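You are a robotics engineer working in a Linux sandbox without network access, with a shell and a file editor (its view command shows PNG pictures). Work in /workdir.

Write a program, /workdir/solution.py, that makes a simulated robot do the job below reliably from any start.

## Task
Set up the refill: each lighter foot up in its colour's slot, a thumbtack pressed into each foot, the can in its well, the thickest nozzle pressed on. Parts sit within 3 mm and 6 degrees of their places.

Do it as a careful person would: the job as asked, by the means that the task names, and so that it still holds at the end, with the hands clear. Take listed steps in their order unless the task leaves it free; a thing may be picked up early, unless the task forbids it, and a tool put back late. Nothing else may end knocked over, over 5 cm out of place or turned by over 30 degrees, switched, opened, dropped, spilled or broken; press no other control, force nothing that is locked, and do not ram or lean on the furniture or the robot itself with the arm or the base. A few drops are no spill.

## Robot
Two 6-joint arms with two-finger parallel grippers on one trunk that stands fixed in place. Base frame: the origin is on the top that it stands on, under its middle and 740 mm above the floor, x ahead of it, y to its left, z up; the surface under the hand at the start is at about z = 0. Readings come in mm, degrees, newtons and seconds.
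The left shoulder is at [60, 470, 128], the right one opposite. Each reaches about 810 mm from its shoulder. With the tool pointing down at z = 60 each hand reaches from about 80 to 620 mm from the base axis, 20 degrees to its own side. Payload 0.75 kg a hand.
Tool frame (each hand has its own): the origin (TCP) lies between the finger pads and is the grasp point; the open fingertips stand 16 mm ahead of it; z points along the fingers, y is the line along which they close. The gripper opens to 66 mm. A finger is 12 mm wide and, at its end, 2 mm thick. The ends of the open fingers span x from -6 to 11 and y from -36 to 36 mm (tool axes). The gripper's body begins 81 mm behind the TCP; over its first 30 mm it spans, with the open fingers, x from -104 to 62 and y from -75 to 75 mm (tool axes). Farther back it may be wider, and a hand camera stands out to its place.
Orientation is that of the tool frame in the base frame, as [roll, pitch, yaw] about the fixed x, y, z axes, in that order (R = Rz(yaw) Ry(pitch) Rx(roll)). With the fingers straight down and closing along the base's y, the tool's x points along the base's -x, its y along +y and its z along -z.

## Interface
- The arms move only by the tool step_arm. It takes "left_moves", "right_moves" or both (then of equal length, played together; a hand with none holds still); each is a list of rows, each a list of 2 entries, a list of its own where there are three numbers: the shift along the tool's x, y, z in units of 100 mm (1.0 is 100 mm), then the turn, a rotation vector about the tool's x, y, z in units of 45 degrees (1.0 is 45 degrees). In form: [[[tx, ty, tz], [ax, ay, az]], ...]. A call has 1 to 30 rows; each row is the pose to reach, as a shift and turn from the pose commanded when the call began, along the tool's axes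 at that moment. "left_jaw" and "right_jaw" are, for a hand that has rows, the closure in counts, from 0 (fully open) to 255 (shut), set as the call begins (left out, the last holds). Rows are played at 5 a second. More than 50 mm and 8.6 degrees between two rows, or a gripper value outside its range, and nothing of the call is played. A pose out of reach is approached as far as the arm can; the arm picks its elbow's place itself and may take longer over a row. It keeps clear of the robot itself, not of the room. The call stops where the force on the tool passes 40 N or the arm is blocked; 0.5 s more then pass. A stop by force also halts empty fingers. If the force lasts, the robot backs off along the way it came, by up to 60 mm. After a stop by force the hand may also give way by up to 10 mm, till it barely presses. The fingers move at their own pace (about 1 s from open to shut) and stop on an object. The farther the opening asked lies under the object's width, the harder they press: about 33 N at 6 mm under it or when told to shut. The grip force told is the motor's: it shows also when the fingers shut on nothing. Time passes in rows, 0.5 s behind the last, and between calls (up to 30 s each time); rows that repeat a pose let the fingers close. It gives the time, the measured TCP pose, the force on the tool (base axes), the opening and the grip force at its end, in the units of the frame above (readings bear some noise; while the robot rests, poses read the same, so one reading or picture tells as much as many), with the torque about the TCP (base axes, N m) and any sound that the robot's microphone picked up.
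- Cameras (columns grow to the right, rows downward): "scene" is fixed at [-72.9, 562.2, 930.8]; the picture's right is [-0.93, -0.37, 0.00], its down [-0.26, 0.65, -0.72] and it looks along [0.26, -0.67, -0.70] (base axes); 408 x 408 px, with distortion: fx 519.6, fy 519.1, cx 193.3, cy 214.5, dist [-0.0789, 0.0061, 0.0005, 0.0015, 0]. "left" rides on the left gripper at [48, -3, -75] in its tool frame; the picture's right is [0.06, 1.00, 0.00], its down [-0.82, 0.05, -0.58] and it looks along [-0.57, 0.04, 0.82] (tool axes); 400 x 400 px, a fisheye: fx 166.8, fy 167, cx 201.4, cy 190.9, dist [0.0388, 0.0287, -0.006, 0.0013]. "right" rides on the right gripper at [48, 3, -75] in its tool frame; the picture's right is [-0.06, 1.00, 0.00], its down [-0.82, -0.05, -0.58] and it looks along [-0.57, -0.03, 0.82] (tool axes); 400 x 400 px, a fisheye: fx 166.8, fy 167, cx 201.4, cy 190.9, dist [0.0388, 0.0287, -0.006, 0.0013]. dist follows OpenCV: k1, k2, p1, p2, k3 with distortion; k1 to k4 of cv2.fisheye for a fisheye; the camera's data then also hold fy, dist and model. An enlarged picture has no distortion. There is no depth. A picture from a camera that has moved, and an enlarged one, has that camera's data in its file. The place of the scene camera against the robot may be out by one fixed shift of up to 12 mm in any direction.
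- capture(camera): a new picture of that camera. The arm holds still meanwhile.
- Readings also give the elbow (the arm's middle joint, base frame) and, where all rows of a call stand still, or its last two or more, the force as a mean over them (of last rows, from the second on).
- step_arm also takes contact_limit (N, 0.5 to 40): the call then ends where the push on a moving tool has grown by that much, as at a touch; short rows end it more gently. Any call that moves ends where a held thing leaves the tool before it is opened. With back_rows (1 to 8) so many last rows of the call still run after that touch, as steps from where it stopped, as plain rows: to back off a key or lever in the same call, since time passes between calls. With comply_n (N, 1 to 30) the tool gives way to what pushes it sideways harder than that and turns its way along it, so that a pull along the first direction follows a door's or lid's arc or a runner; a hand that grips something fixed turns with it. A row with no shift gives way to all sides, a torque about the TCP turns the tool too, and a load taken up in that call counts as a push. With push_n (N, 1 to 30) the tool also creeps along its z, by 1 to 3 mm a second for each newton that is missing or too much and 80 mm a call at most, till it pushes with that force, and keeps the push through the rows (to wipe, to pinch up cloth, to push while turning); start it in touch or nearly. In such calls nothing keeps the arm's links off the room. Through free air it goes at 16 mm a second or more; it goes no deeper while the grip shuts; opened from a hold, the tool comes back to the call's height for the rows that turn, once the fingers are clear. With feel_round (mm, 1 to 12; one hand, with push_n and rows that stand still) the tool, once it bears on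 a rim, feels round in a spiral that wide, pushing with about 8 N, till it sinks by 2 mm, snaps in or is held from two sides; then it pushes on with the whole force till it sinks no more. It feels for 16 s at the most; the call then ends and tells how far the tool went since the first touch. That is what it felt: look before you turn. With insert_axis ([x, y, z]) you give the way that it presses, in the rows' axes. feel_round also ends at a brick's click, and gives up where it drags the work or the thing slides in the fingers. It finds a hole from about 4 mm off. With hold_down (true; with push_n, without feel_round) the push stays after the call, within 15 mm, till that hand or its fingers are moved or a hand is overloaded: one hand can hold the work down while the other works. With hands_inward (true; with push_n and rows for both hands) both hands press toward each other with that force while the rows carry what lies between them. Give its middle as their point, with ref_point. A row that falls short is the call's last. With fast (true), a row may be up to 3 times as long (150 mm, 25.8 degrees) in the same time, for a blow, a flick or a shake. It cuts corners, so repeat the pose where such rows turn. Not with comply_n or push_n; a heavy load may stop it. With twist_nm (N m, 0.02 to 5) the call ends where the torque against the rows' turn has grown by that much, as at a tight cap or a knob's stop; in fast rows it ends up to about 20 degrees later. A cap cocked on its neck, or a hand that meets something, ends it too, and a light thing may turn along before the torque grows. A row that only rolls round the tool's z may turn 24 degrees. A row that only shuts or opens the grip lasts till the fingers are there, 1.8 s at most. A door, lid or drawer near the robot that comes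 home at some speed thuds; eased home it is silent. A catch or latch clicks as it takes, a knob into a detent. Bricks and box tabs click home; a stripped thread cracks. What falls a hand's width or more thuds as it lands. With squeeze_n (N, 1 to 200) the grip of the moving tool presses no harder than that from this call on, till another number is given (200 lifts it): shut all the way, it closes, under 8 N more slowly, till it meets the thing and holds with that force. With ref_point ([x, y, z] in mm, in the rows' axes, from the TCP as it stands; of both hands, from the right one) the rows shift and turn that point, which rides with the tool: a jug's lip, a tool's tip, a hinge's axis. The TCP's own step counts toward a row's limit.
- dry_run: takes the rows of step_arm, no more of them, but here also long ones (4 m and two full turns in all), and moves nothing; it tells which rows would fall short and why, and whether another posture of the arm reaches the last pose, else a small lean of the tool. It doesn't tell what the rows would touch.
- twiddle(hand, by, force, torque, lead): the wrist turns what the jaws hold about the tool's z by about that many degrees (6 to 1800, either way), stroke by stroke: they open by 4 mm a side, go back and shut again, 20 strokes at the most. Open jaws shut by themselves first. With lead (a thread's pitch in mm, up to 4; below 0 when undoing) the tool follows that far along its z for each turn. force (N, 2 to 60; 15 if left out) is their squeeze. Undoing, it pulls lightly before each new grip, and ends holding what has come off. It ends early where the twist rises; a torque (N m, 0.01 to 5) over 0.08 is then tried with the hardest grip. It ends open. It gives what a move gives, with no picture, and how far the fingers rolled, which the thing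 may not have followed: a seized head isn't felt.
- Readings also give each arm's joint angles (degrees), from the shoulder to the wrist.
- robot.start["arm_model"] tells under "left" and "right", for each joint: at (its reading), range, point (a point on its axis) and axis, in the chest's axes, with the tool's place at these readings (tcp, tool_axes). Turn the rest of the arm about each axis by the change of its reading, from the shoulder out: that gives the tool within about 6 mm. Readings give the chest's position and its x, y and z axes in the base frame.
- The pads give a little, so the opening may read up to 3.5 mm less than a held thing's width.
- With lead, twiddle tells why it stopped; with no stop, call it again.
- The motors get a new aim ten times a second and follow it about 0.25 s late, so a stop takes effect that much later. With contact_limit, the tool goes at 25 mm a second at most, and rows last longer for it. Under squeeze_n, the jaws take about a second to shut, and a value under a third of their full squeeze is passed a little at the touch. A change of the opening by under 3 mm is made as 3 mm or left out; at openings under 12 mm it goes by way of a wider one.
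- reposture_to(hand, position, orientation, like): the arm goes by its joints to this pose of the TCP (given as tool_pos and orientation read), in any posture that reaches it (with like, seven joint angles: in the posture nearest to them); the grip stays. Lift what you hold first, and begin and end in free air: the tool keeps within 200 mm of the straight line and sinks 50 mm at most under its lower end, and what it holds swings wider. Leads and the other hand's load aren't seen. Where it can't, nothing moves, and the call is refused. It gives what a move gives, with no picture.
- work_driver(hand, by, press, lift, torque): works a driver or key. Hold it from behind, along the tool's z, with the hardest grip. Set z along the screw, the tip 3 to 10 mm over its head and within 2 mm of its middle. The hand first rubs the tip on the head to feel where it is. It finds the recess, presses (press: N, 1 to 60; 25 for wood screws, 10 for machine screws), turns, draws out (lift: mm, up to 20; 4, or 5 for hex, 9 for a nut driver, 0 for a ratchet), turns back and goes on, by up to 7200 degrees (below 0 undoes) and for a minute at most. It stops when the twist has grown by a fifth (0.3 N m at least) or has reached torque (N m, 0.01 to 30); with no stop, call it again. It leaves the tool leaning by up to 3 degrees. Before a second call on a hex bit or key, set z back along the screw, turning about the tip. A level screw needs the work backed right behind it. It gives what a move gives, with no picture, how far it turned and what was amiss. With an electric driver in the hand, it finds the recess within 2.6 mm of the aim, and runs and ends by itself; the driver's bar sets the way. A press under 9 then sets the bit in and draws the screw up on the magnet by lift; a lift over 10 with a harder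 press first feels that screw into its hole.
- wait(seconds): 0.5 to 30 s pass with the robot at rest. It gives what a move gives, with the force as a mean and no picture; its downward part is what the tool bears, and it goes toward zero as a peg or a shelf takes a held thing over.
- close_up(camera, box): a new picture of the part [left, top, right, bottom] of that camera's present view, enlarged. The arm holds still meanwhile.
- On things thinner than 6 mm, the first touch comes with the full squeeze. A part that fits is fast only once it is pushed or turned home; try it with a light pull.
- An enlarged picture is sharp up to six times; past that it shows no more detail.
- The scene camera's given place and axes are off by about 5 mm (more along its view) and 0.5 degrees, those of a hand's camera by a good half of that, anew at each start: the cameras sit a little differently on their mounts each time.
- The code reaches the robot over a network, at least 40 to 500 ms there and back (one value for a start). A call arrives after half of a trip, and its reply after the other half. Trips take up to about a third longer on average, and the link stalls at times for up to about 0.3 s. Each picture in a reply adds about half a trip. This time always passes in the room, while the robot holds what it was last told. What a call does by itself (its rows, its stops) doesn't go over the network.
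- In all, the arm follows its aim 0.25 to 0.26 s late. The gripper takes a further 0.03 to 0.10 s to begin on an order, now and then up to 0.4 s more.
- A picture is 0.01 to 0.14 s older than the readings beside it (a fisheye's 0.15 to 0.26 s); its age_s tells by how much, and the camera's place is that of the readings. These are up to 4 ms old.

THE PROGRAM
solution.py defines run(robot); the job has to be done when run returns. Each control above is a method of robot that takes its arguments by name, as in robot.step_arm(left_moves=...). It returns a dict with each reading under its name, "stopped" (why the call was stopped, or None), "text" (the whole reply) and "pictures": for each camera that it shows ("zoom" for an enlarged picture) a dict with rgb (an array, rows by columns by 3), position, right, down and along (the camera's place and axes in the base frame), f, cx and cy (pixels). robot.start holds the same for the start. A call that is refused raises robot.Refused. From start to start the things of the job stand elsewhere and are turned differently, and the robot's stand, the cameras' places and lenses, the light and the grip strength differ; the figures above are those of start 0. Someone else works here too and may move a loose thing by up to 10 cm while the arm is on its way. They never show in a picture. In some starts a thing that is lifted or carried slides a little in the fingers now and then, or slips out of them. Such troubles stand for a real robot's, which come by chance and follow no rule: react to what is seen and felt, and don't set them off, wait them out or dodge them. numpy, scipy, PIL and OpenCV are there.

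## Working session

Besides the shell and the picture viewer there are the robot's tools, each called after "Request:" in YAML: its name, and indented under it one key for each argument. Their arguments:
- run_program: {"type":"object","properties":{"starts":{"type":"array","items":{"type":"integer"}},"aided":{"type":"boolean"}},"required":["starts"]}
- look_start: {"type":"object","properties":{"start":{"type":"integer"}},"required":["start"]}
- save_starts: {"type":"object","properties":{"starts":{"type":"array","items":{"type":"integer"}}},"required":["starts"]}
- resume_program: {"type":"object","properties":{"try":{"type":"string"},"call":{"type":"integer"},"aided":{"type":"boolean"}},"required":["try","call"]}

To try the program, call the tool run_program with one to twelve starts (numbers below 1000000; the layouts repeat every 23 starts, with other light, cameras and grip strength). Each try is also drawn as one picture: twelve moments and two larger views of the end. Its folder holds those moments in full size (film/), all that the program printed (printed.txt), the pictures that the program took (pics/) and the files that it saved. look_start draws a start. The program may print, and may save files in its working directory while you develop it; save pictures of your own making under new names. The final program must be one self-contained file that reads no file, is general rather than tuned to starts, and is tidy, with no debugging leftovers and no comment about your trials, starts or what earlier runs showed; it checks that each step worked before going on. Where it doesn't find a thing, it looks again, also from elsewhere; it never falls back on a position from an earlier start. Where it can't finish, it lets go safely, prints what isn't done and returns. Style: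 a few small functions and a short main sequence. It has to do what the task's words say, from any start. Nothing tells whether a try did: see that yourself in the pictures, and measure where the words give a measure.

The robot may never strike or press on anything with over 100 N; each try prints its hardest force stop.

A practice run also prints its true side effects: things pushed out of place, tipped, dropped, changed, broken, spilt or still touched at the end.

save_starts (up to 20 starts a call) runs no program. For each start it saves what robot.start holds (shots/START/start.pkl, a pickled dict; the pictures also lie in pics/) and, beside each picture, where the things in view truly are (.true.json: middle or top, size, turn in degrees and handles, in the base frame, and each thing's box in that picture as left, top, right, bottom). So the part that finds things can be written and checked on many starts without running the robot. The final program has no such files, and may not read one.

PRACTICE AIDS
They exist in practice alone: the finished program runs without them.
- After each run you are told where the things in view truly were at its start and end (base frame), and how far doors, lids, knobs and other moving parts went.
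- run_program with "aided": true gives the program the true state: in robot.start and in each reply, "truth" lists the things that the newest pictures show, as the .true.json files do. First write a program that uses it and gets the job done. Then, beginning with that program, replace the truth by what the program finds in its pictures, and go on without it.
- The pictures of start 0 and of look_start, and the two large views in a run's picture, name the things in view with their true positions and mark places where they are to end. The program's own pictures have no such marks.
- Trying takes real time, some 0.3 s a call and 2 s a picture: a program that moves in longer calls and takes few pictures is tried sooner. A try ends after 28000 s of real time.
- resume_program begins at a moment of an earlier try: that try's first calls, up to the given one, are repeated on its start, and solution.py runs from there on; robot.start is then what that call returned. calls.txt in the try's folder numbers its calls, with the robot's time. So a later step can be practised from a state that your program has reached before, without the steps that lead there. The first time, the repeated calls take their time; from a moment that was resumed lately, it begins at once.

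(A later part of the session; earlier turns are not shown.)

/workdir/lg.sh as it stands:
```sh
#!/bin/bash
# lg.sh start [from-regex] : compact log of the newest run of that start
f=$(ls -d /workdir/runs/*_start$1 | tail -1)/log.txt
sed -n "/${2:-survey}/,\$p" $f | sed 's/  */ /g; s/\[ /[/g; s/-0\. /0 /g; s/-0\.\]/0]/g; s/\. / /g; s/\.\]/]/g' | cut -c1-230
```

```bash
cd /workdir && cat src/i_grasp.py
```

```text
# ---------------------------------------------------------------- choosing a grasp

PAD = np.array([(x, 0, 16.7 - back) for back in np.arange(0, 40, 0.5)
                for x in np.linspace(-1.2 - 0.475 * back, 8.9 + 0.266 * back, 15)])
SPARE_SPOTS = np.array([(x, y, 0) for x in range(-260, 70, 20) for y in range(-280, 260, 20)], float)
WORK_ZONE = Box((-160, -140, -20), (300, 300, 300))  # what the hands need round the rack


class Grasp(NamedTuple):
    hand: Hand
    held: np.ndarray  # the part in the tool frame
    opening: float


def pinch(point, depth, heading=0, lean=0, roll=0):
    """The tool pose with the point amid the pads and their lowest corner by the depth under it."""
    pad = carry(tool_pose(point, heading, lean, roll), PAD)
    middle = pad[np.abs(pad[:, 2] - pad[:, 2].min() - depth) < 0.6].mean(0)
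    return tool_pose(2 * point - middle, heading, lean, roll)


def handy_grasps(part, frame, hand):
    """Ways to take the part by the end that goes up, the handiest first."""
    point = carry(frame, part.kind.grip * UP)
    if standing(frame):
        tools = [pinch(point, 4.5, heading, lean) for lean in part.kind.leans for heading in sorted(range(-180, 180, 20), key=abs)]
    else:
        tools = [pinch(point, point[2] - part.level(frame), bearing(-frame[:3, 2]), lean, 180) for lean in (40, 30, 20, 10, 0)]
    return [Grasp(hand, inverse(tool) @ frame, 2 * part.kind.half[1] + slack) for slack in (15, 7) for tool in tools]


def odd_grasps(part, hands):
    """Ways to take the part from all sides, also off the pads' middle or with one finger higher.
    Each comes with its drawback, in millimetres of room."""
    kind, frame = part.kind, part.frame
    span = 4.5 if standing(frame) or np.ptp(kind.ends) < 30 else 28
    for turn, lean, roll in itertools.product(range(0, 360, 15), (0, 8, 15, 23, 32, 42, 55), (0, 180)):
        heading = bearing(-frame[:3, 2]) + turn
        ahead, across = pose(turn=heading * UP)[:3, :2].T
        askew = min(abs(across @ frame[:3, 2]), 1)
        width = 2 * kind.half[1] * np.sqrt(1 - askew ** 2) + np.ptp(kind.ends) * askew
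        if width > 50 or roll and not lean:
            continue
        point = carry(frame, kind.grip * UP) if standing(frame) else part.middle() * askew + part.centre(frame) * (1 - askew)
        tool = pinch(point, 4.5 if standing(frame) else point[2] - part.level(frame), heading, lean, roll)
        for hand, slack, shift, tilt in itertools.product(hands, (15, 7), (0, 1, -1), (0, 1, -1)):
            rise = abs(tilt) * 0.1 * (width + slack)
            aimed = pose(point + shift * span * ahead + rise * UP, 12 * tilt * ahead) @ pose(-point) @ tool
            drawback = 1.2 * askew + lean / 50 + 0.9 * (abs(shift) + abs(tilt) + (slack < 10)) + 1.5 * hands.index(hand)
            yield drawback, Grasp(hand, inverse(aimed) @ frame, width + slack)


def look_point(part, frame):
    return frame[:3, 3] if part.kind is CANS and standing(frame) else part.centre(frame)


def hover_pose(part, frame, grasp):
    """From here, turned as for the grasp, the hand takes its last look."""
    return grasp.hand.facing(look_point(part, frame), min(part.kind.near, 190), frame @ inverse(grasp.held))


def workable(part, frame, grasp, obstacles, least=1):
    """The room with which the hand can look at the part in this frame and come down on it; None if it is under the least."""
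    hand, points, rooms = grasp.hand, gripper(round(grasp.opening)), []
    tool, hover = frame @ inverse(grasp.held), hover_pose(part, frame, grasp)
    for stop in (tool, backed(tool, 20), backed(tool, 45), hover):
        rooms.append(room(stop, points, obstacles))
        if rooms[-1] <= least:
            return None
    seen = in_sight(carry(hover, hand.mount[:3, 3]), look_point(part, frame), obstacles)
    return min(rooms) if seen and hand.reaches(tool) and hand.reaches(hover) else None


def catches(tool, opening):
    """Whether the fingertips would come down beside a bracket and shut against it."""
    tips = carry(tool, [[(x, y, 16.7) for x in (-1.2, 3.8, 8.9)] for y in np.linspace(-0.5, 0.5, 9) * opening])
    inside = np.where(tips[..., 2] < 3.5, -BRACKETS.distance(tips * [1, 1, 0] - 9 * UP), -9)
    return inside.max() > -1.5 and inside[[0, -1]].max() < 2


def admitted(bench, frame, grasp):
    """Whether the grasp is free to shut, hasn't failed here before, and the robot itself has nothing against it."""
    tool = frame @ inverse(grasp.held)
    return (not catches(tool, grasp.opening) and all(length(gap(tool, missed)) > 5 for missed in bench.missed)
            and grasp.hand.admits(moved(tool, -6 * UP)))


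def seating(bench, part, held, slope=0.2, spare=-2):
    """The part's goal, turned about its axis so that the right hand can bring it there with room to spare; else None.
    Over another part the fingers have to slope down."""
    goals = [part.goal() @ pose(turn=turn * UP) for turn in range(0, 360, 180 if part.kind is LIGHTERS else 15)]
    tools = [goal @ inverse(held) for goal in goals]
    if tools[0][2, 0] > 0.1 or abs(tools[0][2, 1]) > 0.3 or part.base and tools[0][2, 2] > -slope:
        return None
    for tool in sorted(tools, key=lambda tool: abs(bearing(tool[:3, 2] - tool[:3, 0])))[:7]:
        if room(tool, gripper(2 * part.kind.half[1] + 15), bench.obstacles(part, part.base)) > spare and bench.right.reaches(tool):
            return tool @ held
    return None


def final_grasp(bench, part):
    """A grasp in which the right hand can take the part straight to its place."""
    obstacles = bench.obstacles(part)
    return next((grasp for grasp in handy_grasps(part, part.frame, bench.right) if workable(part, part.frame, grasp, obstacles)
                 and seating(bench, part, grasp.held, 0.3, 1) is not None and admitted(bench, part.frame, grasp)), None)


def easiest_grasp(bench, part, *but):
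    """The grasp by either hand that has the most room for its drawback, and the measure of that."""
    obstacles = [box for box in bench.obstacles(part, *but) if box.distance(part.middle()) < 330]
    best, best_ease = None, -14
    for drawback, grasp in sorted(odd_grasps(part, [bench.right, bench.left]), key=lambda way: way[0]):
        least = max(best_ease + drawback + 0.2, -8)
        spare = workable(part, part.frame, grasp, obstacles, least) if least < 4 else None
        if spare is not None and admitted(bench, part.frame, grasp):
            best, best_ease = grasp, min(spare, 4) - drawback
    return best, best_ease


def laid(part, grasp, middle, heading):
    """The part on the table at that spot. What stands on its head is tipped, so that it falls over."""
    place = part.frame
    if place[2, 2] < -0.7:
        tool = place @ inverse(grasp.held)
        place = moved(place, 0, np.copysign(50, tool[2, 0] - 0.1) * tool[:3, 1])
    place = moved(place, 0, (heading - (45 if standing(place) else bearing(-place[:3, 2]))) * UP)
    return moved(place, (middle - part.middle(place)) * [1, 1, 0] - part.level(place) * UP)


def spare_place(bench, part, grasp):
    """A free place to which the hand can take the part, and from which the right hand can take it on."""
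    obstacles = bench.obstacles(part)
    later = obstacles + [lighter.box(lighter.goal(), 14) for lighter in bench.lighters]
    free = np.min([box.distance(SPARE_SPOTS + 5 * UP) for box in later[1:]], 0)
    if part.kind is CANS and standing(part.frame):
        costs = -np.minimum(free, 3 * WORK_ZONE.distance(SPARE_SPOTS))
    else:
        away = length(SPARE_SPOTS - part.middle())
        costs = np.maximum(away, 200 - 2 * away) - 20 * np.minimum(free - np.ptp(part.kind.ends) / 2 - 30, 0)
        costs += 200 * (SPARE_SPOTS[:, 0] < -230) + 200 * (length(SPARE_SPOTS - carry(bench.right.base, SHOULDER)) < 240)
        costs += sum(300 * (length(SPARE_SPOTS - spot) < 45) for spot in part.laid_at)
    spots = [SPARE_SPOTS[index] for index in np.argsort(costs) if free[index] > 12]
    for onward, headings in ((0, (45, 0, 90, -45)), (0, (135, 180)), (4, (135, 180, 0, -45, -135, -90))):
        for middle, heading in itertools.product(spots, headings):
            place = laid(part, grasp, middle, heading)
            then = handy_grasps(part, place, bench.right)[onward]
            if (workable(part, place, then, later) and workable(part, place, grasp, obstacles, -1) is not None
                    and admitted(bench, place, grasp) and admitted(bench, place, then)):
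                return place
    return part.frame


# ---------------------------------------------------------------- picking up and putting down

def holding(hand, part):
    low, high = part.kind.widths
    return low < hand.read("width") < max(high, min(np.ptp(part.kind.ends), 25)) + 1


def last_look(bench, part, grasp):
    """Hovers over the part and finds it once more. Gives the line of sight, scaled to a rise of 1."""
    hand, kind, frame = grasp.hand, part.kind, part.frame
    hand.jaws(66)
    bench.go(hand, hover_pose(part, frame, grasp))
    hand.wait(1)
    upright_can = kind is CANS and standing(frame)
    view = hand.look(look_point(part, frame), 45 if upright_can else 12 + np.ptp(kind.ends) / 2)
    found, score = refit([view], part, frame, (10, 10, 0, 0, 0, 0) if abs(frame[2, 2]) > 0.7 else ON_TABLE)
    rival = 0 if upright_can else max([0] + [fit[1] for fit in bench.sightings(part, [view])])
    if (score < max(0.65, rival - 0.04) or length(gap(frame, found)) > 15
            or workable(part, found, grasp, bench.obstacles(part), -11) is None):
        raise Trouble(f"the {part.name} isn't as it was")
    part.frame, part.hints = found, [found]
    sight = view.camera[:3, 3] - look_point(part, found)
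    return sight / sight[2]


def touch_down(part, grasp, sight):
    """Lowers the open fingers round the lying part till they touch. It lies where the line of sight meets that level."""
    hand = grasp.hand
    for _ in range(3):
        tool = part.frame @ inverse(grasp.held)
        hand.close_in(moved(tool, 5 * UP), 0.8 if grasp.opening < 32 else 1.5)
        shift = hand.push(tool, 3.5) * sight
        part.frame = moved(part.frame, shift)
        miss = (gap(hand.where(), tool)[:3] + shift) @ np.cross(tool[:3, 1], UP)
        if abs(miss) < 2 * part.kind.leeway or shift[2] < -3:
            break
    hand.ease_off()


def lift(part, grasp):
    hand = grasp.hand
    hand.part, hand.grasp = part, grasp
    hand.held = moved(grasp.held, (inverse(hand.where()) @ part.frame - grasp.held)[:3, 3] * [1, 0, 1])
    hand.move(backed(hand.where(), 48), 0.5)
    if not holding(hand, part):
        raise Trouble(f"the {part.name} isn't in the hand")


def pick(bench, part, grasp):
    hand = grasp.hand
    bench.use(hand)
    bench.missed.append(part.frame @ inverse(grasp.held))
    sight = last_look(bench, part, grasp)
    tool, upright = part.frame @ inverse(grasp.held), standing(part.frame)
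    hand.jaws(grasp.opening)
    hand.move(backed(tool, 45), 0.6)
    hand.move(backed(tool, 13), 0.25)
    if upright:
        hand.close_in(tool, 2 * part.kind.leeway)
    else:
        touch_down(part, grasp, sight)
    hand.grip(gently=upright and part.kind is NOZZLES)
    lift(part, grasp)
    bench.missed.pop()


def fish(bench, part):
    """Takes the part by its head from the well's floor. The fingers get that deep only by sliding down the rim as they shut."""
    hand, mouth = bench.right, np.array([*WELL, RACK_TOP - 3])
    slant = 1.5 * np.cross(carry(part.frame, (part.kind.ends[1] - 2) * UP) - mouth, UP)
    tool = moved(tool_pose(mouth, (bearing(part.frame[:3, 2]) + 90) % 180 - 90), 0, slant) @ pose((-3.5, 0, 7))
    hand.jaws(18)
    bench.go(hand, moved(tool, 45 * UP))
    hand.close_in(moved(tool, 14 * UP), 0.5)
    for opening in (18, 14.6, 11.2, 7.8):
        hand.jaws(opening)
        hand.push(moved(hand.where(), -6 * UP), 9)
    hand.grip(gently=False)
    hand.ease_off()
    lift(part, Grasp(hand, inverse(tool) @ part.frame, 18))


def release(hand, width):
    """Opens the fingers a little and draws them back."""
    hand.ease_off()
    hand.jaws(min(width + 16, 66))
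    hand.part = None
    hand.move(backed(hand.where(), 40), 0.6)


def put_down(bench, hand):
    part, grasp = hand.part, hand.grasp
    bench.use(hand)
    place = spare_place(bench, part, grasp)
    tool = place @ inverse(grasp.held)
    bench.go(hand, moved(tool, 30 * UP))
    hand.move(moved(tool, 10 * UP), 0.6)
    hand.push(tool, 3)
    part.frame, part.hints = place, [place]
    part.laid_at.append(part.middle())
    release(hand, hand.read("width"))


def clear_away(bench, part):
    """Lays the part on a free place, or else a neighbour that leaves the hand too little room."""
    bench.rest(bench.left)
    if part.kind is TACKS and in_well(part.middle()):
        fish(bench, part)
        return put_down(bench, bench.right)
    bench.rest(bench.right)
    grasp, ease = easiest_grasp(bench, part)
    for other in bench.parts if ease < 0 else ():
        near = other is not part and other.frame is not None and not other.seated and other.box().distance(part.middle()) < 100
        if near and min(easiest_grasp(bench, part, other)[1], easiest_grasp(bench, other)[1]) > ease + 1.5:
            return confirm(bench, other) and clear_away(bench, other)
    if grasp is None:
        raise Trouble(f"the {part.name} can't be gripped")
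    pick(bench, part, grasp)
    return put_down(bench, grasp.hand)


def fetch(bench, part):
    """Takes the part into the right hand. Where it lies awkwardly, it is laid elsewhere first."""
    for _ in range(4):
        find(bench, part)
        bench.use(bench.right)
        grasp = final_grasp(bench, part)
        if grasp:
            return pick(bench, part, grasp)
        clear_away(bench, part)
    raise Trouble(f"the {part.name} lies awkwardly")
```

```bash
cd /workdir && cat src/j_seat.py src/k_main.py
```

```text
# ---------------------------------------------------------------- putting a part into its place

IN_RACK, ON_BASE = (2, 2, 2, 0.3, 0.3, 3), (2, 2, 3, 4, 4, 0)  # spreads of a pose


def watch(bench, part):
    """Brings the left camera to where it sees the part's place from the side."""
    hand, point = bench.left, part.goal()[:3, 3] - 27 * UP * (part.kind is CANS)
    goals = [hand.facing(point, distance, tool_pose(point, -90, 53)) for distance in range(220, 400, 30)]
    bench.go(hand, next((goal for goal in goals if hand.reaches(goal)), goals[-1]))
    hand.wait(1)
    bench.right.wait(0.5)


def measure(bench, part, frame, spread):
    """The part's pose near the frame as both hands' cameras see it; None if they don't."""
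    height, radius = {"lighter": (-30, 55), "can": (-5, 30) if part.seated else (-57, 85)}.get(part.kind.name, (5, 18))
    views = [hand.look(carry(frame, height * UP), radius) for hand in (bench.right, bench.left)]
    views[1].covers += views[0].covers + [other.box(grow=1).corners for other in bench.parts
                                          if other.seated and other.frame[1, 3] > frame[1, 3] + 20]
    for view in views if part.kind is LIGHTERS else ():
        y = part.place[1]
        view.covers.append(np.array(rectangle(PATCH_X, y, RACK_TOP, 20, 30)))
        if part.seated and view.camera[2, 2] > -0.9:
            view.covers.append(block((SLOT_X - 8, y - 14, 10), (SLOT_X + 8, y + 14, RACK_TOP + 2)))
    height = views[1].camera[2, 3]
    frame, score = refit(views, part, frame, spread)
    if score < (0.4 if part.kind is TACKS and not part.seated else 0.55):
        return None
    return moved(frame, (height - views[1].camera[2, 3]) / 2 * UP)


def held_part(bench, part):
    """The pose of the part in the right hand as the cameras see it; None if it isn't there as it should be."""
    hand, swivel = bench.right, part.kind.swivel
    frame = measure(bench, part, hand.where() @ hand.held, (3, 1.5, 3, swivel / 4, swivel, 0))
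    return frame if holding(hand, part) else None


def aim(bench, part, goal, nudge):
    """Brings the held part just over its goal, by the cameras. Gives the goal as they see it, shifted by the nudge."""
    hand, kind = bench.right, part.kind
    bench.go(hand, moved(goal, (kind.entry + 14) * UP) @ inverse(hand.held))
    watch(bench, part)
    if part.base:
        frame = measure(bench, part.base, pose(part.base.frame[:3, 3]), IN_RACK)
        if frame is None:
            part.base.done = False
            raise Trouble(f"the {part.base.name} isn't in its place")
        goal = moved(goal, carry(frame, part.place) - goal[:3, 3])
    over, end = moved(goal, nudge + (kind.entry + 3) * UP), kind.ends[0] * UP
    for _ in range(4):
        frame = held_part(bench, part)
        if frame is None or seating(bench, part, inverse(hand.where()) @ frame) is None:
            raise Trouble(f"the {part.name} doesn't sit well in the hand")
        hand.held = inverse(hand.where()) @ frame
        if length((carry(frame, end) - carry(over, end)) * [1, 1, 0.3]) < 1.3 * kind.leeway and frame[2, 2] > 0.997:
            break
        hand.close_in(over @ inverse(hand.held), kind.leeway, carry(hand.held, end), 8)
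    return moved(goal, nudge)


def entered(bench, part, left):
    """Whether the held part, so much short of its goal, is far enough in to be let go."""
    if left > 0.6 * part.kind.entry + (part.kind is TACKS) or not holding(bench.right, part):
        return False
    frame = held_part(bench, part) if part.base else np.eye(4)
    return frame is not None and frame[2, 2] > 0.9


def insert(bench, part):
    """Lowers the held part into its place. Where it stops short, it is lifted and aimed anew, in time a little aside."""
    hand, kind = bench.right, part.kind
    for attempt in range(8):
        goal = seating(bench, part, hand.held)
        if goal is None:
            break
        nudge = carry(pose(turn=90 * attempt * UP), (attempt > 1) * 1.5 * kind.leeway * X)
        tool = aim(bench, part, goal, nudge) @ inverse(hand.held)
        left = hand.push(tool, 6)
        if part.base is None and left > 6:
            left = hand.feel_in(tool, 9)
        elif kind is TACKS and 5 < left < kind.entry - 1:
            left = hand.push(tool, 8)
        if entered(bench, part, left):
            part.frame, part.seated = moved(goal, left * UP), True
            return release(hand, 2 * kind.half[1])
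        hand.move(moved(hand.where(), 15 * UP), 0.5)
    raise Trouble(f"the {part.name} doesn't go in")


def inspect(bench, part):
    """Looks at the seated part with both cameras. Tells whether it sits where it should."""
    hand, lighter = bench.right, part.kind is LIGHTERS
    top = part.frame[:3, 3] if lighter else look_point(part, part.frame)
    hand.jaws(66)
    for heading, lean in ((0, -11.5 if lighter else 30), (20, 10), (-20, 20)):
        if not hand.reaches(hand.facing(top, 160, tool_pose(top, heading, lean))):
            continue
        bench.go(hand, hand.facing(top, 160, tool_pose(top, heading, lean)))
        watch(bench, part)
        frame = measure(bench, part, pose(part.frame[:3, 3]), ON_BASE if part.base else IN_RACK)
        if frame is not None:
            part.frame = frame
            return length(frame[:3, 3] - part.goal()[:3, 3]) < 4 and frame[2, 2] > np.cos(np.radians(5))
    part.seated, part.frame = False, None
    raise Trouble(f"the {part.name} isn't in its place")


def take_hold(hand, kind, tool):
    """Grips a seated part. The nozzle has to be held above its collar, for the fingers to bear on that."""
    for rise in (1.5, 4, 6.5) if kind is NOZZLES else (0,):
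        hand.jaws(2 * kind.half[0] + 16)
        hand.close_in(moved(tool, rise * UP), 0.7)
        hand.grip(gently=kind is NOZZLES)
        if hand.read("width") < 5.5:
            break


def settle(bench, part):
    """Grips the seated part from straight above, across the way it leans, which squares it, and pushes it home."""
    hand, kind, goal = bench.right, part.kind, part.goal()
    point = carry(part.frame, (-4 if kind is LIGHTERS else kind.grip) * UP)
    point[:2] = (point[:2] + goal[:2, 3]) / 2
    leans_x = abs(part.frame[0, 2]) > abs(part.frame[1, 2]) + 0.04
    tool = pinch(point, 4.5, 90 if kind is LIGHTERS or leans_x else 0)
    bench.rest(bench.left)
    hand.jaws(2 * kind.half[0] + 16)
    bench.go(hand, moved(tool, 45 * UP))
    hand.move(moved(tool, 15 * UP), 0.6)
    take_hold(hand, kind, tool)
    tool = moved(tool, goal[:3, 3] - [*point[:2], part.frame[2, 3]])
    hand.push(tool, 30 if part.base else 4)
    if hand.reply.get("heard"):
        part.frame = goal
    release(hand, 2 * kind.half[0])


def finish(bench, part):
    """Sees to it that the seated part is square and home. A thumbtack and the nozzle are heard to snap home."""
    inspect(bench, part)
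    for attempt in range(3):
        settle(bench, part)
        part.done = inspect(bench, part) and (part.base is None or "snap" in bench.right.sounds or attempt == 2)
        if part.done:
            return
    raise Trouble(f"the {part.name} doesn't sit right")


# ---------------------------------------------------------------- the job

def learn_arms(bench):
    """Calibrates both arms on the rack, which also tells where the robot's own body is."""
    bench.left.cross(bench.left.parked(), 240)
    for hand in (bench.right, bench.left):
        hand.base = bench.right.base if hand is bench.left else inverse(pose(FIRST_LOOK))
        learn_arm(hand)
        hand.cross(hand.parked(), TRAVEL_Z)
    trunk, shoulder = bench.right.base, bench.right.base @ pose(SHOULDER)
    bench.furniture += post(shoulder, 103, 22) + post(shoulder, 75, 200) + post(trunk, 58, 900)


def make_way(bench, part):
    """Lays the part elsewhere if it is in the hands' way, or would be hard to get at beside the lighters."""
    def in_the_way():
        if part.kind is CANS:
            return part.frame is None or WORK_ZONE.distance(part.middle()) < 0
        return part.frame is not None and SLOTS.distance(part.middle()) < 85
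    if not part.seated and in_the_way():
        find(bench, part)
        if in_the_way():
            clear_away(bench, part)


def install(bench, part):
    part.tries += 1
    if part is not bench.can:
        make_way(bench, bench.can)
    if not part.seated:
        fetch(bench, part)
        bench.right.sounds = []
        insert(bench, part)
    finish(bench, part)


def recheck(bench, part):
    part.done, was_done = False, part.done
    part.done = was_done and inspect(bench, part)


def withdraw(bench):
    bench.rest(bench.left)
    bench.rest(bench.right)


def let_go(bench):
    """Lays down what a hand still holds, or draws it back from where it was stopped.
    A part that it has lost over its place may have gone in."""
    for hand in (bench.right, bench.left):
        hand.wait(0.5)
        part = hand.part
        if part and holding(hand, part):
            put_down(bench, hand)
        elif not hand.resting and hand.read("width") < 60:
            if part and length((hand.where() @ hand.held)[:2, 3] - part.goal()[:2, 3]) < 5:
                part.frame, part.seated = part.goal(), True
            release(hand, hand.read("width"))


def attempt(times, step, bench, *arguments):
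    """Tries the step so many times at most, each time with empty hands. Tells whether it went through."""
    for _ in range(times):
        try:
            let_go(bench)
            step(bench, *arguments)
            return True
        except Trouble as trouble:
            print(f"Trouble: {trouble}.")
    return False


def next_part(bench):
    return next((part for part in bench.parts if not part.done and part.tries < 7 and (part.base is None or part.base.done)), None)


def assemble(bench):
    """Installs the parts in their order and checks them all once more, till nothing is left that can be done."""
    for _ in range(4):
        for part in itertools.islice(iter(lambda: next_part(bench), None), 60):
            attempt(1, install, bench, part)
        for part in bench.parts:
            attempt(1, recheck, bench, part)
        if next_part(bench) is None:
            break


def run(robot):
    bench = Bench(robot)
    if attempt(2, learn_arms, bench) and attempt(3, survey, bench, *SURVEYS[0]):
        for part in (bench.can, *bench.tacks, bench.nozzle):
            attempt(2, make_way, bench, part)
        assemble(bench)
    attempt(3, withdraw, bench)
    undone = [part.name for part in bench.parts if not part.done]
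    print(f"Not done: the {', the '.join(undone)}." if undone else "The refill is set up.")
```

```bash
cd /workdir && d=$(ls -d runs/*_start59 | tail -1); echo $d; ls $d $d/film; cat $d/printed.txt | tail -30; grep -n "left the tool\|thud" $d/calls.txt | head; sed -n 1212,1225p $d/calls.txt | cut -c1-400
```

```text
runs/044_start59
runs/044_start59:
calls.txt
film
film.png
log.txt
pics
printed.txt
shots.pkl
solution.py
views.pkl

runs/044_start59/film:
00_0s.png
01_79s.png
02_134s.png
03_271s.png
04_572s.png
05_788s.png
06_1081s.png
07_1335s.png
08_1824s.png
09_2486s.png
10_2756s.png
11_3214s.png
1212 2025.5 s step_arm
1213 2026.4 s step_arm
1214 2028.6 s step_arm
1215 2030.2 s step_arm
1216 2033.5 s step_arm
1217 2037.7 s step_arm
1218 2038.8 s wait
1219 2040.1 s step_arm
1220 2041.5 s step_arm
1221 2042.6 s wait
1222 2044.4 s step_arm
1223 2046.5 s step_arm
1224 2047.4 s step_arm
1225 2049.0 s wait
```

```bash
cd /workdir && grep -l "left the tool" runs/*/log.txt | while read f; do echo "$f: $(grep -c 'left the tool' $f)"; grep 'left the tool' $f | sed 's/  */ /g' | cut -c1-200; done | tail -60
```

```text
runs/033_start1/log.txt: 6
1043 #603 ** right stopped in row 23 (right hand): the held thing left the tool; thud [ 43.3 -97.5 177.9] [-0.7 -1.2 0.6]
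1043 #603 !! the right arm was stopped: stopped in row 23 (right hand): the held thing left the tool; the commanded pose is now the measured one
1043 #603 Trying again: the right arm was stopped: stopped in row 23 (right hand): the held thing left the tool; the commanded pose is now the measured one.
3138 #1906 ** right stopped in row 5 (right hand): the held thing left the tool; None [ -5.6 -276.5 148.8] [ 2.2 -0.1 0.5]
3138 #1906 !! the right arm was stopped: stopped in row 5 (right hand): the held thing left the tool; the commanded pose is now the measured one
3138 #1906 Trying again: the right arm was stopped: stopped in row 5 (right hand): the held thing left the tool; the commanded pose is now the measured one.
runs/035_start2/log.txt: 6
1304 #687 ** right stopped in row 18 (right hand): the held thing left the tool; thud [-92.7 -69.5 206.7] [ 1.3 -0.5 2. ]
1304 #687 !! the right arm was stopped: stopped in row 18 (right hand): the held thing left the tool; the commanded pose is now the measured one
1304 #687 PRINT At the green thumbtack on the yellow lighter: the right arm was stopped: stopped in row 18 (right hand): the held thing left the tool; the commanded pose is now the measured one.
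1865 #980 ** right stopped in row 6 (right hand): the held thing left the tool; thud [ -61.9 -178.8 157.5] [-1.1 0.6 -1.8]
1865 #980 !! the right arm was stopped: stopped in row 6 (right hand): the held thing left the tool; the commanded pose is now the measured one
1865 #980 PRINT At the green thumbtack on the red lighter: the right arm was stopped: stopped in row 6 (right hand): the held thing left the tool; the commanded pose is now the measured one.
runs/035_start4/log.txt: 4
2848 #1629 ** right stopped in row 7 (right hand): the held thing left the tool; thud [-83.3 92.3 132.8] [0.2 1.6 1.1]
2848 #1629 PRINT At the green thumbtack on the purple lighter: the right arm was stopped: stopped in row 7 (right hand): the held thing left the tool; the commanded pose is now the measured one.
4404 #2381 ** right stopped in row 7 (right hand): the held thing left the tool; thud [-279. -31.1 54.1] [ 0.6 -2.4 4.3]
4404 #2381 PRINT At the blue can: the right arm was stopped: stopped in row 7 (right hand): the held thing left the tool; the commanded pose is now the measured one.
runs/036_start10/log.txt: 8
 940 #531 ** right stopped in row 16 (right hand): the held thing left the tool; thud [-111.5 -98.4 133.7] [-0.9 -1.7 -1.1]
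 940 #531 !! the right arm was stopped: stopped in row 16 (right hand): the held thing left the tool; the commanded pose is now the measured one
 940 #531 PRINT At the green thumbtack on the purple lighter: the right arm was stopped: stopped in row 16 (right hand): the held thing left the tool; the commanded pose is now the measured one.
1627 #921 ** right stopped in row 19 (right hand): the held thing left the tool; thud [ 9.2 -80.2 150.9] [-0.4 -1.5 -1. ]
1627 #921 !! the right arm was stopped: stopped in row 19 (right hand): the held thing left the tool; the commanded pose is now the measured one
1627 #921 PRINT At the green thumbtack on the yellow lighter: the right arm was stopped: stopped in row 19 (right hand): the held thing left the tool; the commanded pose is now the measured one.
2418 #1216 ** right stopped in row 8 (left hand): the held thing left the tool; thud [ 4.7 89. 158.3] [-4.1 -5.3 -2.4]
2418 #1216 !! the right arm was stopped: stopped in row 8 (left hand): the held thing left the tool; the commanded pose is now the measured one
runs/036_start8/log.txt: 3
 973 #606 ** right stopped in row 6 (right hand): the held thing left the tool; thud [-193.2 27.7 159.2] [ 0.5 -1.2 -0.2]
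 973 #606 !! the right arm was stopped: stopped in row 6 (right hand): the held thing left the tool; the commanded pose is now the measured one
 973 #606 PRINT At the green thumbtack on the purple lighter: the right arm was stopped: stopped in row 6 (right hand): the held thing left the tool; the commanded pose is now the measured one.
runs/038_start23/log.txt: 3
3724 #1693 ** right stopped in row 14 (right hand): the held thing left the tool; thud [ -31.1 -252.9 188.4] [-0.9 0.6 -0.9]
3724 #1693 !! the right arm was stopped: stopped in row 14 (right hand): the held thing left the tool; the commanded pose is now the measured one
3724 #1693 PRINT Trouble: the right arm was stopped: stopped in row 14 (right hand): the held thing left the tool; the commanded pose is now the measured one.
runs/038_start38/log.txt: 1
1769 #945 ** right stopped in row 2 (right hand): the held thing left the tool; None [ -5.6 91.5 110.3] [-0.8 -0.8 -0.5]
runs/038_start40/log.txt: 1
2555 #1314 ** right stopped in row 15 (right hand): the held thing left the tool; thud [-12.9 -72.2 179.2] [0.1 1.2 1.8]
runs/040_start23/log.txt: 1
2288 #1079 ** right stopped in row 4 (right hand): the held thing left the tool; None [ -37.4 -281.8 147.7] [-1.4 -0.2 -1.9]
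runs/040_start26/log.txt: 1
1175 #672 ** right stopped in row 12 (right hand): the held thing left the tool; thud [ -5.9 -9.7 119.8] [-0.5 0.2 2. ]
runs/040_start32/log.txt: 1
1437 #777 ** right stopped in row 5 (right hand): the held thing left the tool; None [ -63.9 -173.5 59.6] [-1. 0.4 0.6]
runs/044_start59/log.txt: 1
2038 #1217 ** right stopped in row 16 (right hand): the held thing left the tool; thud, thud, thud, thud [ 3.1 -205. 128. ] [-3.2 -1.6 -1.7]
```

View /workdir/runs/044_start59/film.png

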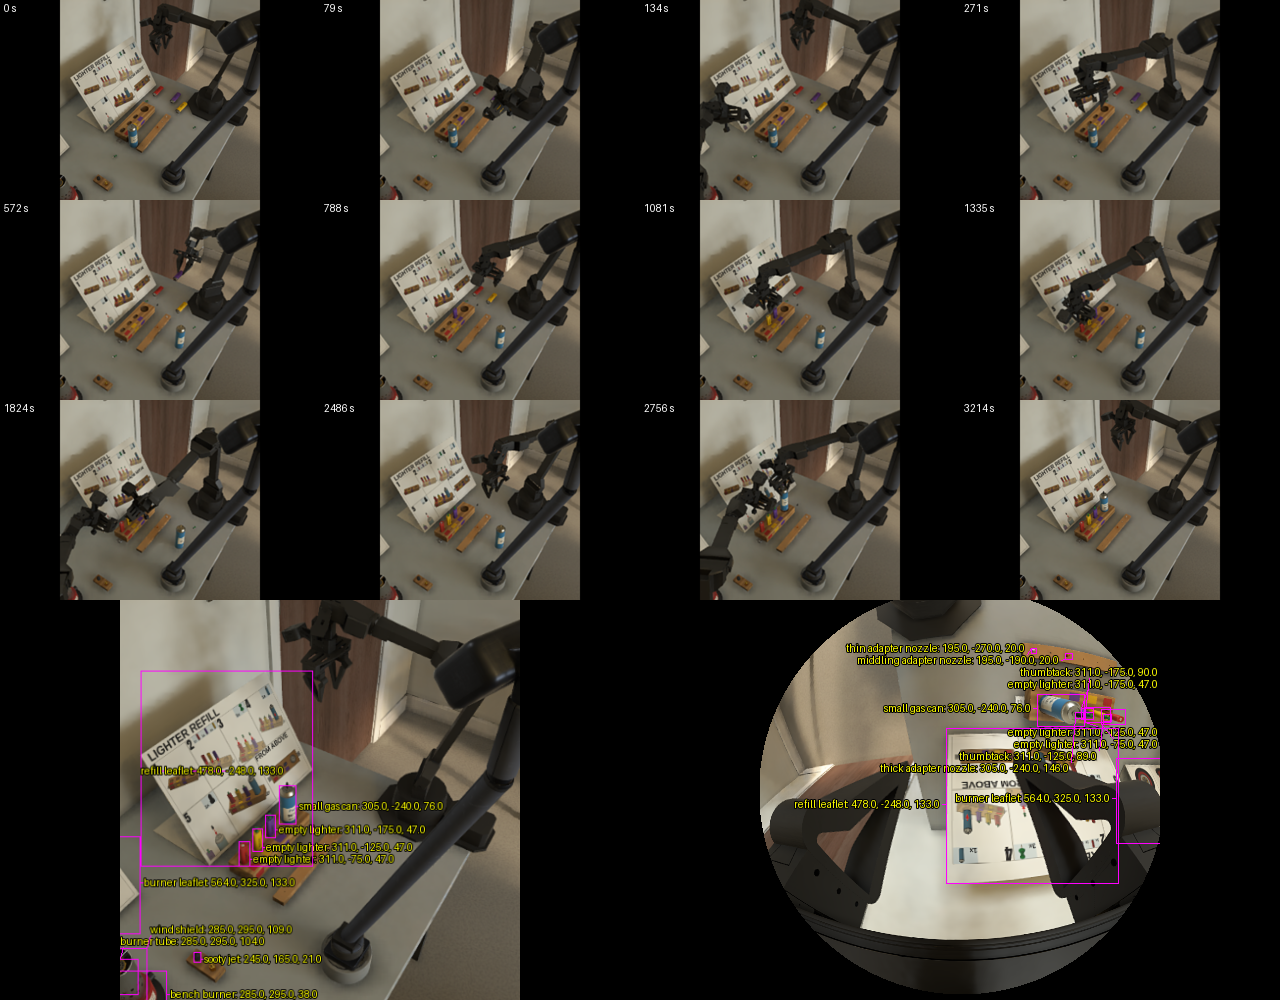

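```bash
cd /workdir && for f in $(grep -l "left the tool" runs/*/log.txt); do echo "== $f"; sed 's/  */ /g; s/\[ /[/g' $f | awk '/\*\*.*left the tool/{print substr($0,1,160); n=0; on=1; next} on && /(refit@|pick |fish|nowhere)/{print "      " substr($0,1,130); n++; if(n>=2) on=0}'; done
```

```text
== runs/033_start1/log.txt
1043 #603 ** right stopped in row 23 (right hand): the held thing left the tool; thud [43.3 -97.5 177.9] [-0.7 -1.2 0.6]
      1141 #668 refit@63 can [-263. -42. 0.] tilt[-0. 0.] yaw1 0.95 moved [8.3 0.4 0. -0. -0. 0.8]
      1209 #697 pick tack yellow lighter <right open24>
3138 #1906 ** right stopped in row 5 (right hand): the held thing left the tool; None [-5.6 -276.5 148.8] [2.2 -0.1 0.5]
      3152 #1918 refit@143 can [-12.2 -277.2 0. ] tilt[0. -0.] yaw1 0.88 moved [7.6 -0.8 0. 0. 0. 0.9]
      3152 #1919 pick blue can <right open54>
== runs/035_start2/log.txt
1304 #687 ** right stopped in row 18 (right hand): the held thing left the tool; thud [-92.7 -69.5 206.7] [1.3 -0.5 2. ]
      1445 #762 pick tack yellow lighter <right open24>
      1459 #768 refit@70 thumbta [112.2 -123.7 4.5] down100 0.86 moved [0.3 -0. 0. 0. 0. 0.4]
1865 #980 ** right stopped in row 6 (right hand): the held thing left the tool; thud [-61.9 -178.8 157.5] [-1.1 0.6 -1.8]
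      1978 #1050 pick tack red lighter <right open24>
      1985 #1054 refit@98 thumbta [6.1 -268. 4.5] down118 0.92 moved [0.1 -0.2 0. 0. 0. 0.3]
== runs/035_start4/log.txt
2848 #1629 ** right stopped in row 7 (right hand): the held thing left the tool; thud [-83.3 92.3 132.8] [0.2 1.6 1.1]
      3001 #1710 pick tack purple lighter <right open16>
      3010 #1714 refit@109 thumbta [-83.9 2.5 4.5] down132 0.82 moved [0.6 -0.8 0. -0. -0. 0.7]
4404 #2381 ** right stopped in row 7 (right hand): the held thing left the tool; thud [-279. -31.1 54.1] [0.6 -2.4 4.3]
      4417 #2390 pick blue can <right open54>
      4430 #2395 refit@185 can [-305.3 -47.8 19.6] down-136 0.96 moved [2. 2.5 0. 0. -0. 0.3]
== runs/036_start10/log.txt
 940 #531 ** right stopped in row 16 (right hand): the held thing left the tool; thud [-111.5 -98.4 133.7] [-0.9 -1.7 -1.1]
      1062 #603 refit@49 can [-203.3 154.3 127.3] tilt[-0. -0.] yaw-0 0.76 moved [-0.5 -0.2 -0. ] dz0.0
      1080 #610 pick tack purple lighter <right open24>
1627 #921 ** right stopped in row 19 (right hand): the held thing left the tool; thud [9.2 -80.2 150.9] [-0.4 -1.5 -1. ]
      1740 #992 refit@80 can [-203.1 154.4 127.3] tilt[-0. -0.] yaw-0 0.81 moved [-0.1 0. -0. ] dz0.0
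      1757 #1000 pick tack yellow lighter <right open24>
2418 #1216 ** right stopped in row 8 (left hand): the held thing left the tool; thud [4.7 89. 158.3] [-4.1 -5.3 -2.4]
      2426 #1224 refit@104 thumbta [5.6 -9.1 88.9] tilt[0.6 1.2] yaw0 0.94 moved [0.1 -0. 0. ] dz0.4
      2434 #1232 refit@106 thumbta [6.7 40.6 87.6] tilt[-2.4 0.3] yaw-0 0.92 moved [-0.1 0. -0.2] dz-0.2
== runs/036_start8/log.txt
 973 #606 ** right stopped in row 6 (right hand): the held thing left the tool; thud [-193.2 27.7 159.2] [0.5 -1.2 -0.2]
      1100 #680 refit@53 can [-199.2 157.7 127.3] tilt[-0. -0.] yaw0 0.92 moved [-2.2 -1.3 0. ] dz0.0
      1107 #685 pick tack purple lighter <right open24>
== runs/038_start23/log.txt
3724 #1693 ** right stopped in row 14 (right hand): the held thing left the tool; thud [-31.1 -252.9 188.4] [-0.9 0.6 -0.9]
      3856 #1760 pick black nozzle <right open23>
      3867 #1764 refit@143 nozzle [-14.4 -311.8 3.8] down85 0.93 moved [-0.4 0.1 -0. ] dz0.0
== runs/038_start38/log.txt
1769 #945 ** right stopped in row 2 (right hand): the held thing left the tool; None [-5.6 91.5 110.3] [-0.8 -0.8 -0.5]
      1795 #969 refit@87 lighter [6. 90.9 87.7] tilt[-0. -0.] yaw0 0.94 moved [0.3 -0.3 -0.2] dz0.2
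      1795 #971 refit@89 thumbta [4. 93.3 116.2] tilt[18.9 -3.8] yaw1 0.37 moved [-1.4 0.1 -0.1] dz0.1
== runs/038_start40/log.txt
2555 #1314 ** right stopped in row 15 (right hand): the held thing left the tool; thud [-12.9 -72.2 179.2] [0.1 1.2 1.8]
      2593 #1337 refit@143 can [3.9 -74.7 134.4] tilt[-0. 0.] yaw0 1.07 moved [1.4 0.6 2. ] dz1.5
      2593 #1339 refit@145 nozzle [2.4 -75.8 169. ] tilt[-0.5 -0.6] yaw-0 0.04 moved [-1. -0.7 5.4] dz-2.6
== runs/040_start23/log.txt
2288 #1079 ** right stopped in row 4 (right hand): the held thing left the tool; None [-37.4 -281.8 147.7] [-1.4 -0.2 -1.9]
      2425 #1149 refit@98 can [-38.5 -291.6 127.3] tilt[-0. 0.] yaw-0 0.92 moved [-0.5 -0.1 -0. ] dz0.0
      2438 #1157 refit@100 can [-38.4 -290.9 127.3] tilt[-0. 0.] yaw-0 0.94 moved [-0.6 0.5 -0. ] dz0.0
== runs/040_start26/log.txt
1175 #672 ** right stopped in row 12 (right hand): the held thing left the tool; thud [-5.9 -9.7 119.8] [-0.5 0.2 2. ]
      1190 #685 refit@57 thumbta [5.5 -8.2 88.9] tilt[0.8 2.5] yaw-0 0.00 moved [-0.6 0.2 0.7] dz-0.3
      1198 #693 refit@59 thumbta [6.6 -9.4 88.6] tilt[-3.8 3.1] yaw0 0.00 moved [0.5 -1. 0.5] dz-0.1
== runs/040_start32/log.txt
1437 #777 ** right stopped in row 5 (right hand): the held thing left the tool; None [-63.9 -173.5 59.6] [-1. 0.4 0.6]
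      1568 #850 refit@67 can [-181. 71.5 127.3] tilt[-0. -0.] yaw-0 0.84 moved [0.1 -0.5 -0. ] dz0.0
      1600 #863 pick tack purple lighter <right open24>
== runs/044_start59/log.txt
2038 #1217 ** right stopped in row 16 (right hand): the held thing left the tool; thud, thud, thud, thud [3.1 -205. 128. ] [-3.2 -1.6 -1.7]
      2147 #1290 refit@97 can [-240.3 0.6 127.3] tilt[-0. -0.] yaw0 0.96 moved [0. -0.3 0. ] dz0.0
      2243 #1354 refit@99 can [-240. 0.8 127.3] tilt[-0. -0.] yaw0 0.97 moved [0.4 -0.3 0. ] dz0.0
```

```bash
cd /workdir && ./lg.sh 62 | awk '$1>=1850 && $1<=2080'; echo; ./lg.sh 63 | awk '$1>=1930 && $1<=2130'
```

```text
1863 #1071 refit@96 thumbta [5.9 89.9 89 ] tilt[-1.2 1.8] yaw0 0.91 moved [0.3 -0.1 1.2] dz1.7
1863 #1071 = True 
1865 #1073 install blue can
1886 #1083 spot@98 ['[-237.7 41.9 127.3] tilt[0 0] yaw0 0.93']
1891 #1087 refit@99 can [-238.9 41 127.3] tilt[0 0] yaw0 0.90 moved [-1.2 -0.9 0 ] dz0.0
1891 #1088 pick blue can <right open54>
1896 #1092 refit@100 can [-239 40.7 127.3] tilt[0 0] yaw0 1.08 moved [-0.1 -0.4 0 ] dz0.0
1908 #1097 close_in 2 [-0.7 1 0.6] [-0.2 0.1 0.6]
1910 #1098 grip 37.8/33N/5
1912 #1099 = None [-236 41 114] head0 lean0 roll180 w37.8
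1912 #1099 insert blue can
1935 #1110 refit@101 can [4.9 -75.6 175.3] tilt[-0.4 1.5] yaw1 0.52 moved [0.9 1.5 -4.1] dz-0.4
1935 #1110 !! the blue can doesn't sit well in the hand
1935 #1110 PRINT Trouble: the blue can doesn't sit well in the hand.
1952 #1116 spare_place blue can <right open54>
1952 #1118 = [-40 -280 127.3] tilt[0 0] yaw0 
1964 #1127 push 6.7:1(-1.1,0.9) 5.4:1(-0.3,0.7) 3.8:3(-0.3,0.2) 2.8:2 2.3:8 lat [-0.5 -0.1] F [0.5 -0.2 8.4] w 37.6
1969 #1131 install blue can
1977 #1137 spot@103 ['[-39.5 -280.2 127.3] tilt[0 0] yaw0 0.93']
1982 #1141 refit@104 can [-39.7 -280.2 127.3] tilt[0 0] yaw-0 0.93 moved [-0.1 0 0 ] dz0.0
1982 #1142 pick blue can <right open54>
1986 #1146 refit@105 can [-39.8 -280 127.3] tilt[0 0] yaw-0 1.00 moved [-0.2 0.2 0 ] dz0.0
1998 #1151 close_in 2 [0 0.5 0.5] [-0.1 0 -0.1]
2000 #1152 grip 37.8/32N/2
2002 #1153 = None [-36 -280 113] head0 lean0 roll0 w37.8
2002 #1153 insert blue can
2024 #1164 refit@106 can [2.9 -73.1 174.9] tilt[0.3 -0.7] yaw0 0.76 moved [1.6 -0.5 -2.5] dz-3.0
2050 #1170 close_in 6 [-0.5 0.5 -0.2] [0.1 0.2 0.1]
2050 #1172 refit@108 can [0 -75.5 164.9] tilt[-0.1 0.1] yaw-0 0.86 moved [-0.2 -0.2 -1.6] dz-2.9
2062 #1184 push 29.0:3(0.1,0.1) 24.1:2(0.2,0.2) 19.0:2(0.5,0.4) 14.6:1 10.3:3 7.3:2 6.1:2 5.3:2 3.4:2 1.7:2 -0.4:5 -0.4:9 lat [0.5 0.4] F [2 -0.1 9.4] w 37.8
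2062 #1184 entered blue can -0.43
2062 #1184 = True 
2066 #1187 inspect blue can
2077 #1197 refit@110 can [1.4 -74.3 132.9] tilt[0 0] yaw-0 0.99 moved [1.4 0.7 0 ] dz-0.3
2077 #1197 = True 
2077 #1197 settle blue can

1934 #1050 refit@93 thumbta [5.5 90.6 88.5] tilt[-2.8 0.8] yaw0 0.92 moved [1.1 -0.2 1.4] dz2.1
1934 #1050 = True 
1936 #1052 install blue can
1954 #1060 spot@95 ['[-258.7 62.3 127.3] tilt[0 0] yaw-0 0.96']
1958 #1064 refit@96 can [-259.1 61.7 127.3] tilt[0 0] yaw-0 0.95 moved [-0.4 -0.6 0 ] dz0.0
1958 #1065 pick blue can <right open54>
1964 #1069 refit@97 can [-259.3 61.5 127.3] tilt[0 0] yaw0 1.01 moved [-0.2 -0.1 0 ] dz0.0
1976 #1074 close_in 2 [-0.6 0.2 1.6] [-0.2 -0.2 -0.2]
1978 #1075 grip 37.6/33N/8
1980 #1076 = None [-256 62 114] head0 lean0 roll180 w37.6
1980 #1076 insert blue can
2005 #1087 refit@98 can [3.7 -74.3 176.1] tilt[0 -0.5] yaw-0 0.53 moved [2 -0.4 -3 ] dz-4.5
2005 #1087 !! the blue can doesn't sit well in the hand
2005 #1087 PRINT Trouble: the blue can doesn't sit well in the hand.
2022 #1093 spare_place blue can <right open54>
2022 #1095 = [-40 -280 127.3] tilt[0 0] yaw0 
2036 #1106 push 6.7:1(0.7,-1.1) 4.4:2(-0.7,-1.0) 4.0:2(0.0,1.1) 2.7:3 0.3:2 -1.8:1 -2.7:8 lat [-0.6 0.9] F [-2.2 0.7 8.1] w 37.6
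2042 #1110 install blue can
2050 #1116 spot@100 ['[-40.6 -279.2 127.3] tilt[0 0] yaw0 0.95']
2055 #1120 refit@101 can [-41.5 -279.3 127.3] tilt[0 0] yaw0 0.89 moved [-0.9 -0.1 0 ] dz0.0
2055 #1121 pick blue can <right open54>
2060 #1125 refit@102 can [-41.5 -279.2 127.3] tilt[0 0] yaw0 0.98 moved [-0.1 0.1 0 ] dz0.0
2076 #1131 close_in 3 [-0.4 -0.3 0.2] [0 -0.1 0.1]
2078 #1132 grip 37.6/33N/6
2080 #1133 = None [-38 -279 114] head0 lean0 roll180 w37.6
2080 #1133 insert blue can
2103 #1144 refit@103 can [2 -73.1 176.6] tilt[-0.3 0.3] yaw0 0.87 moved [1.7 0.1 -2.9] dz-3.3
2118 #1148 close_in 4 [0.5 0 -0.8] [0.2 -0.1 0 ]
2118 #1150 refit@105 can [-0.1 -74.7 164.9] tilt[-0.1 0.2] yaw-0 0.83 moved [0.1 -0.1 -2.2] dz-1.3
```

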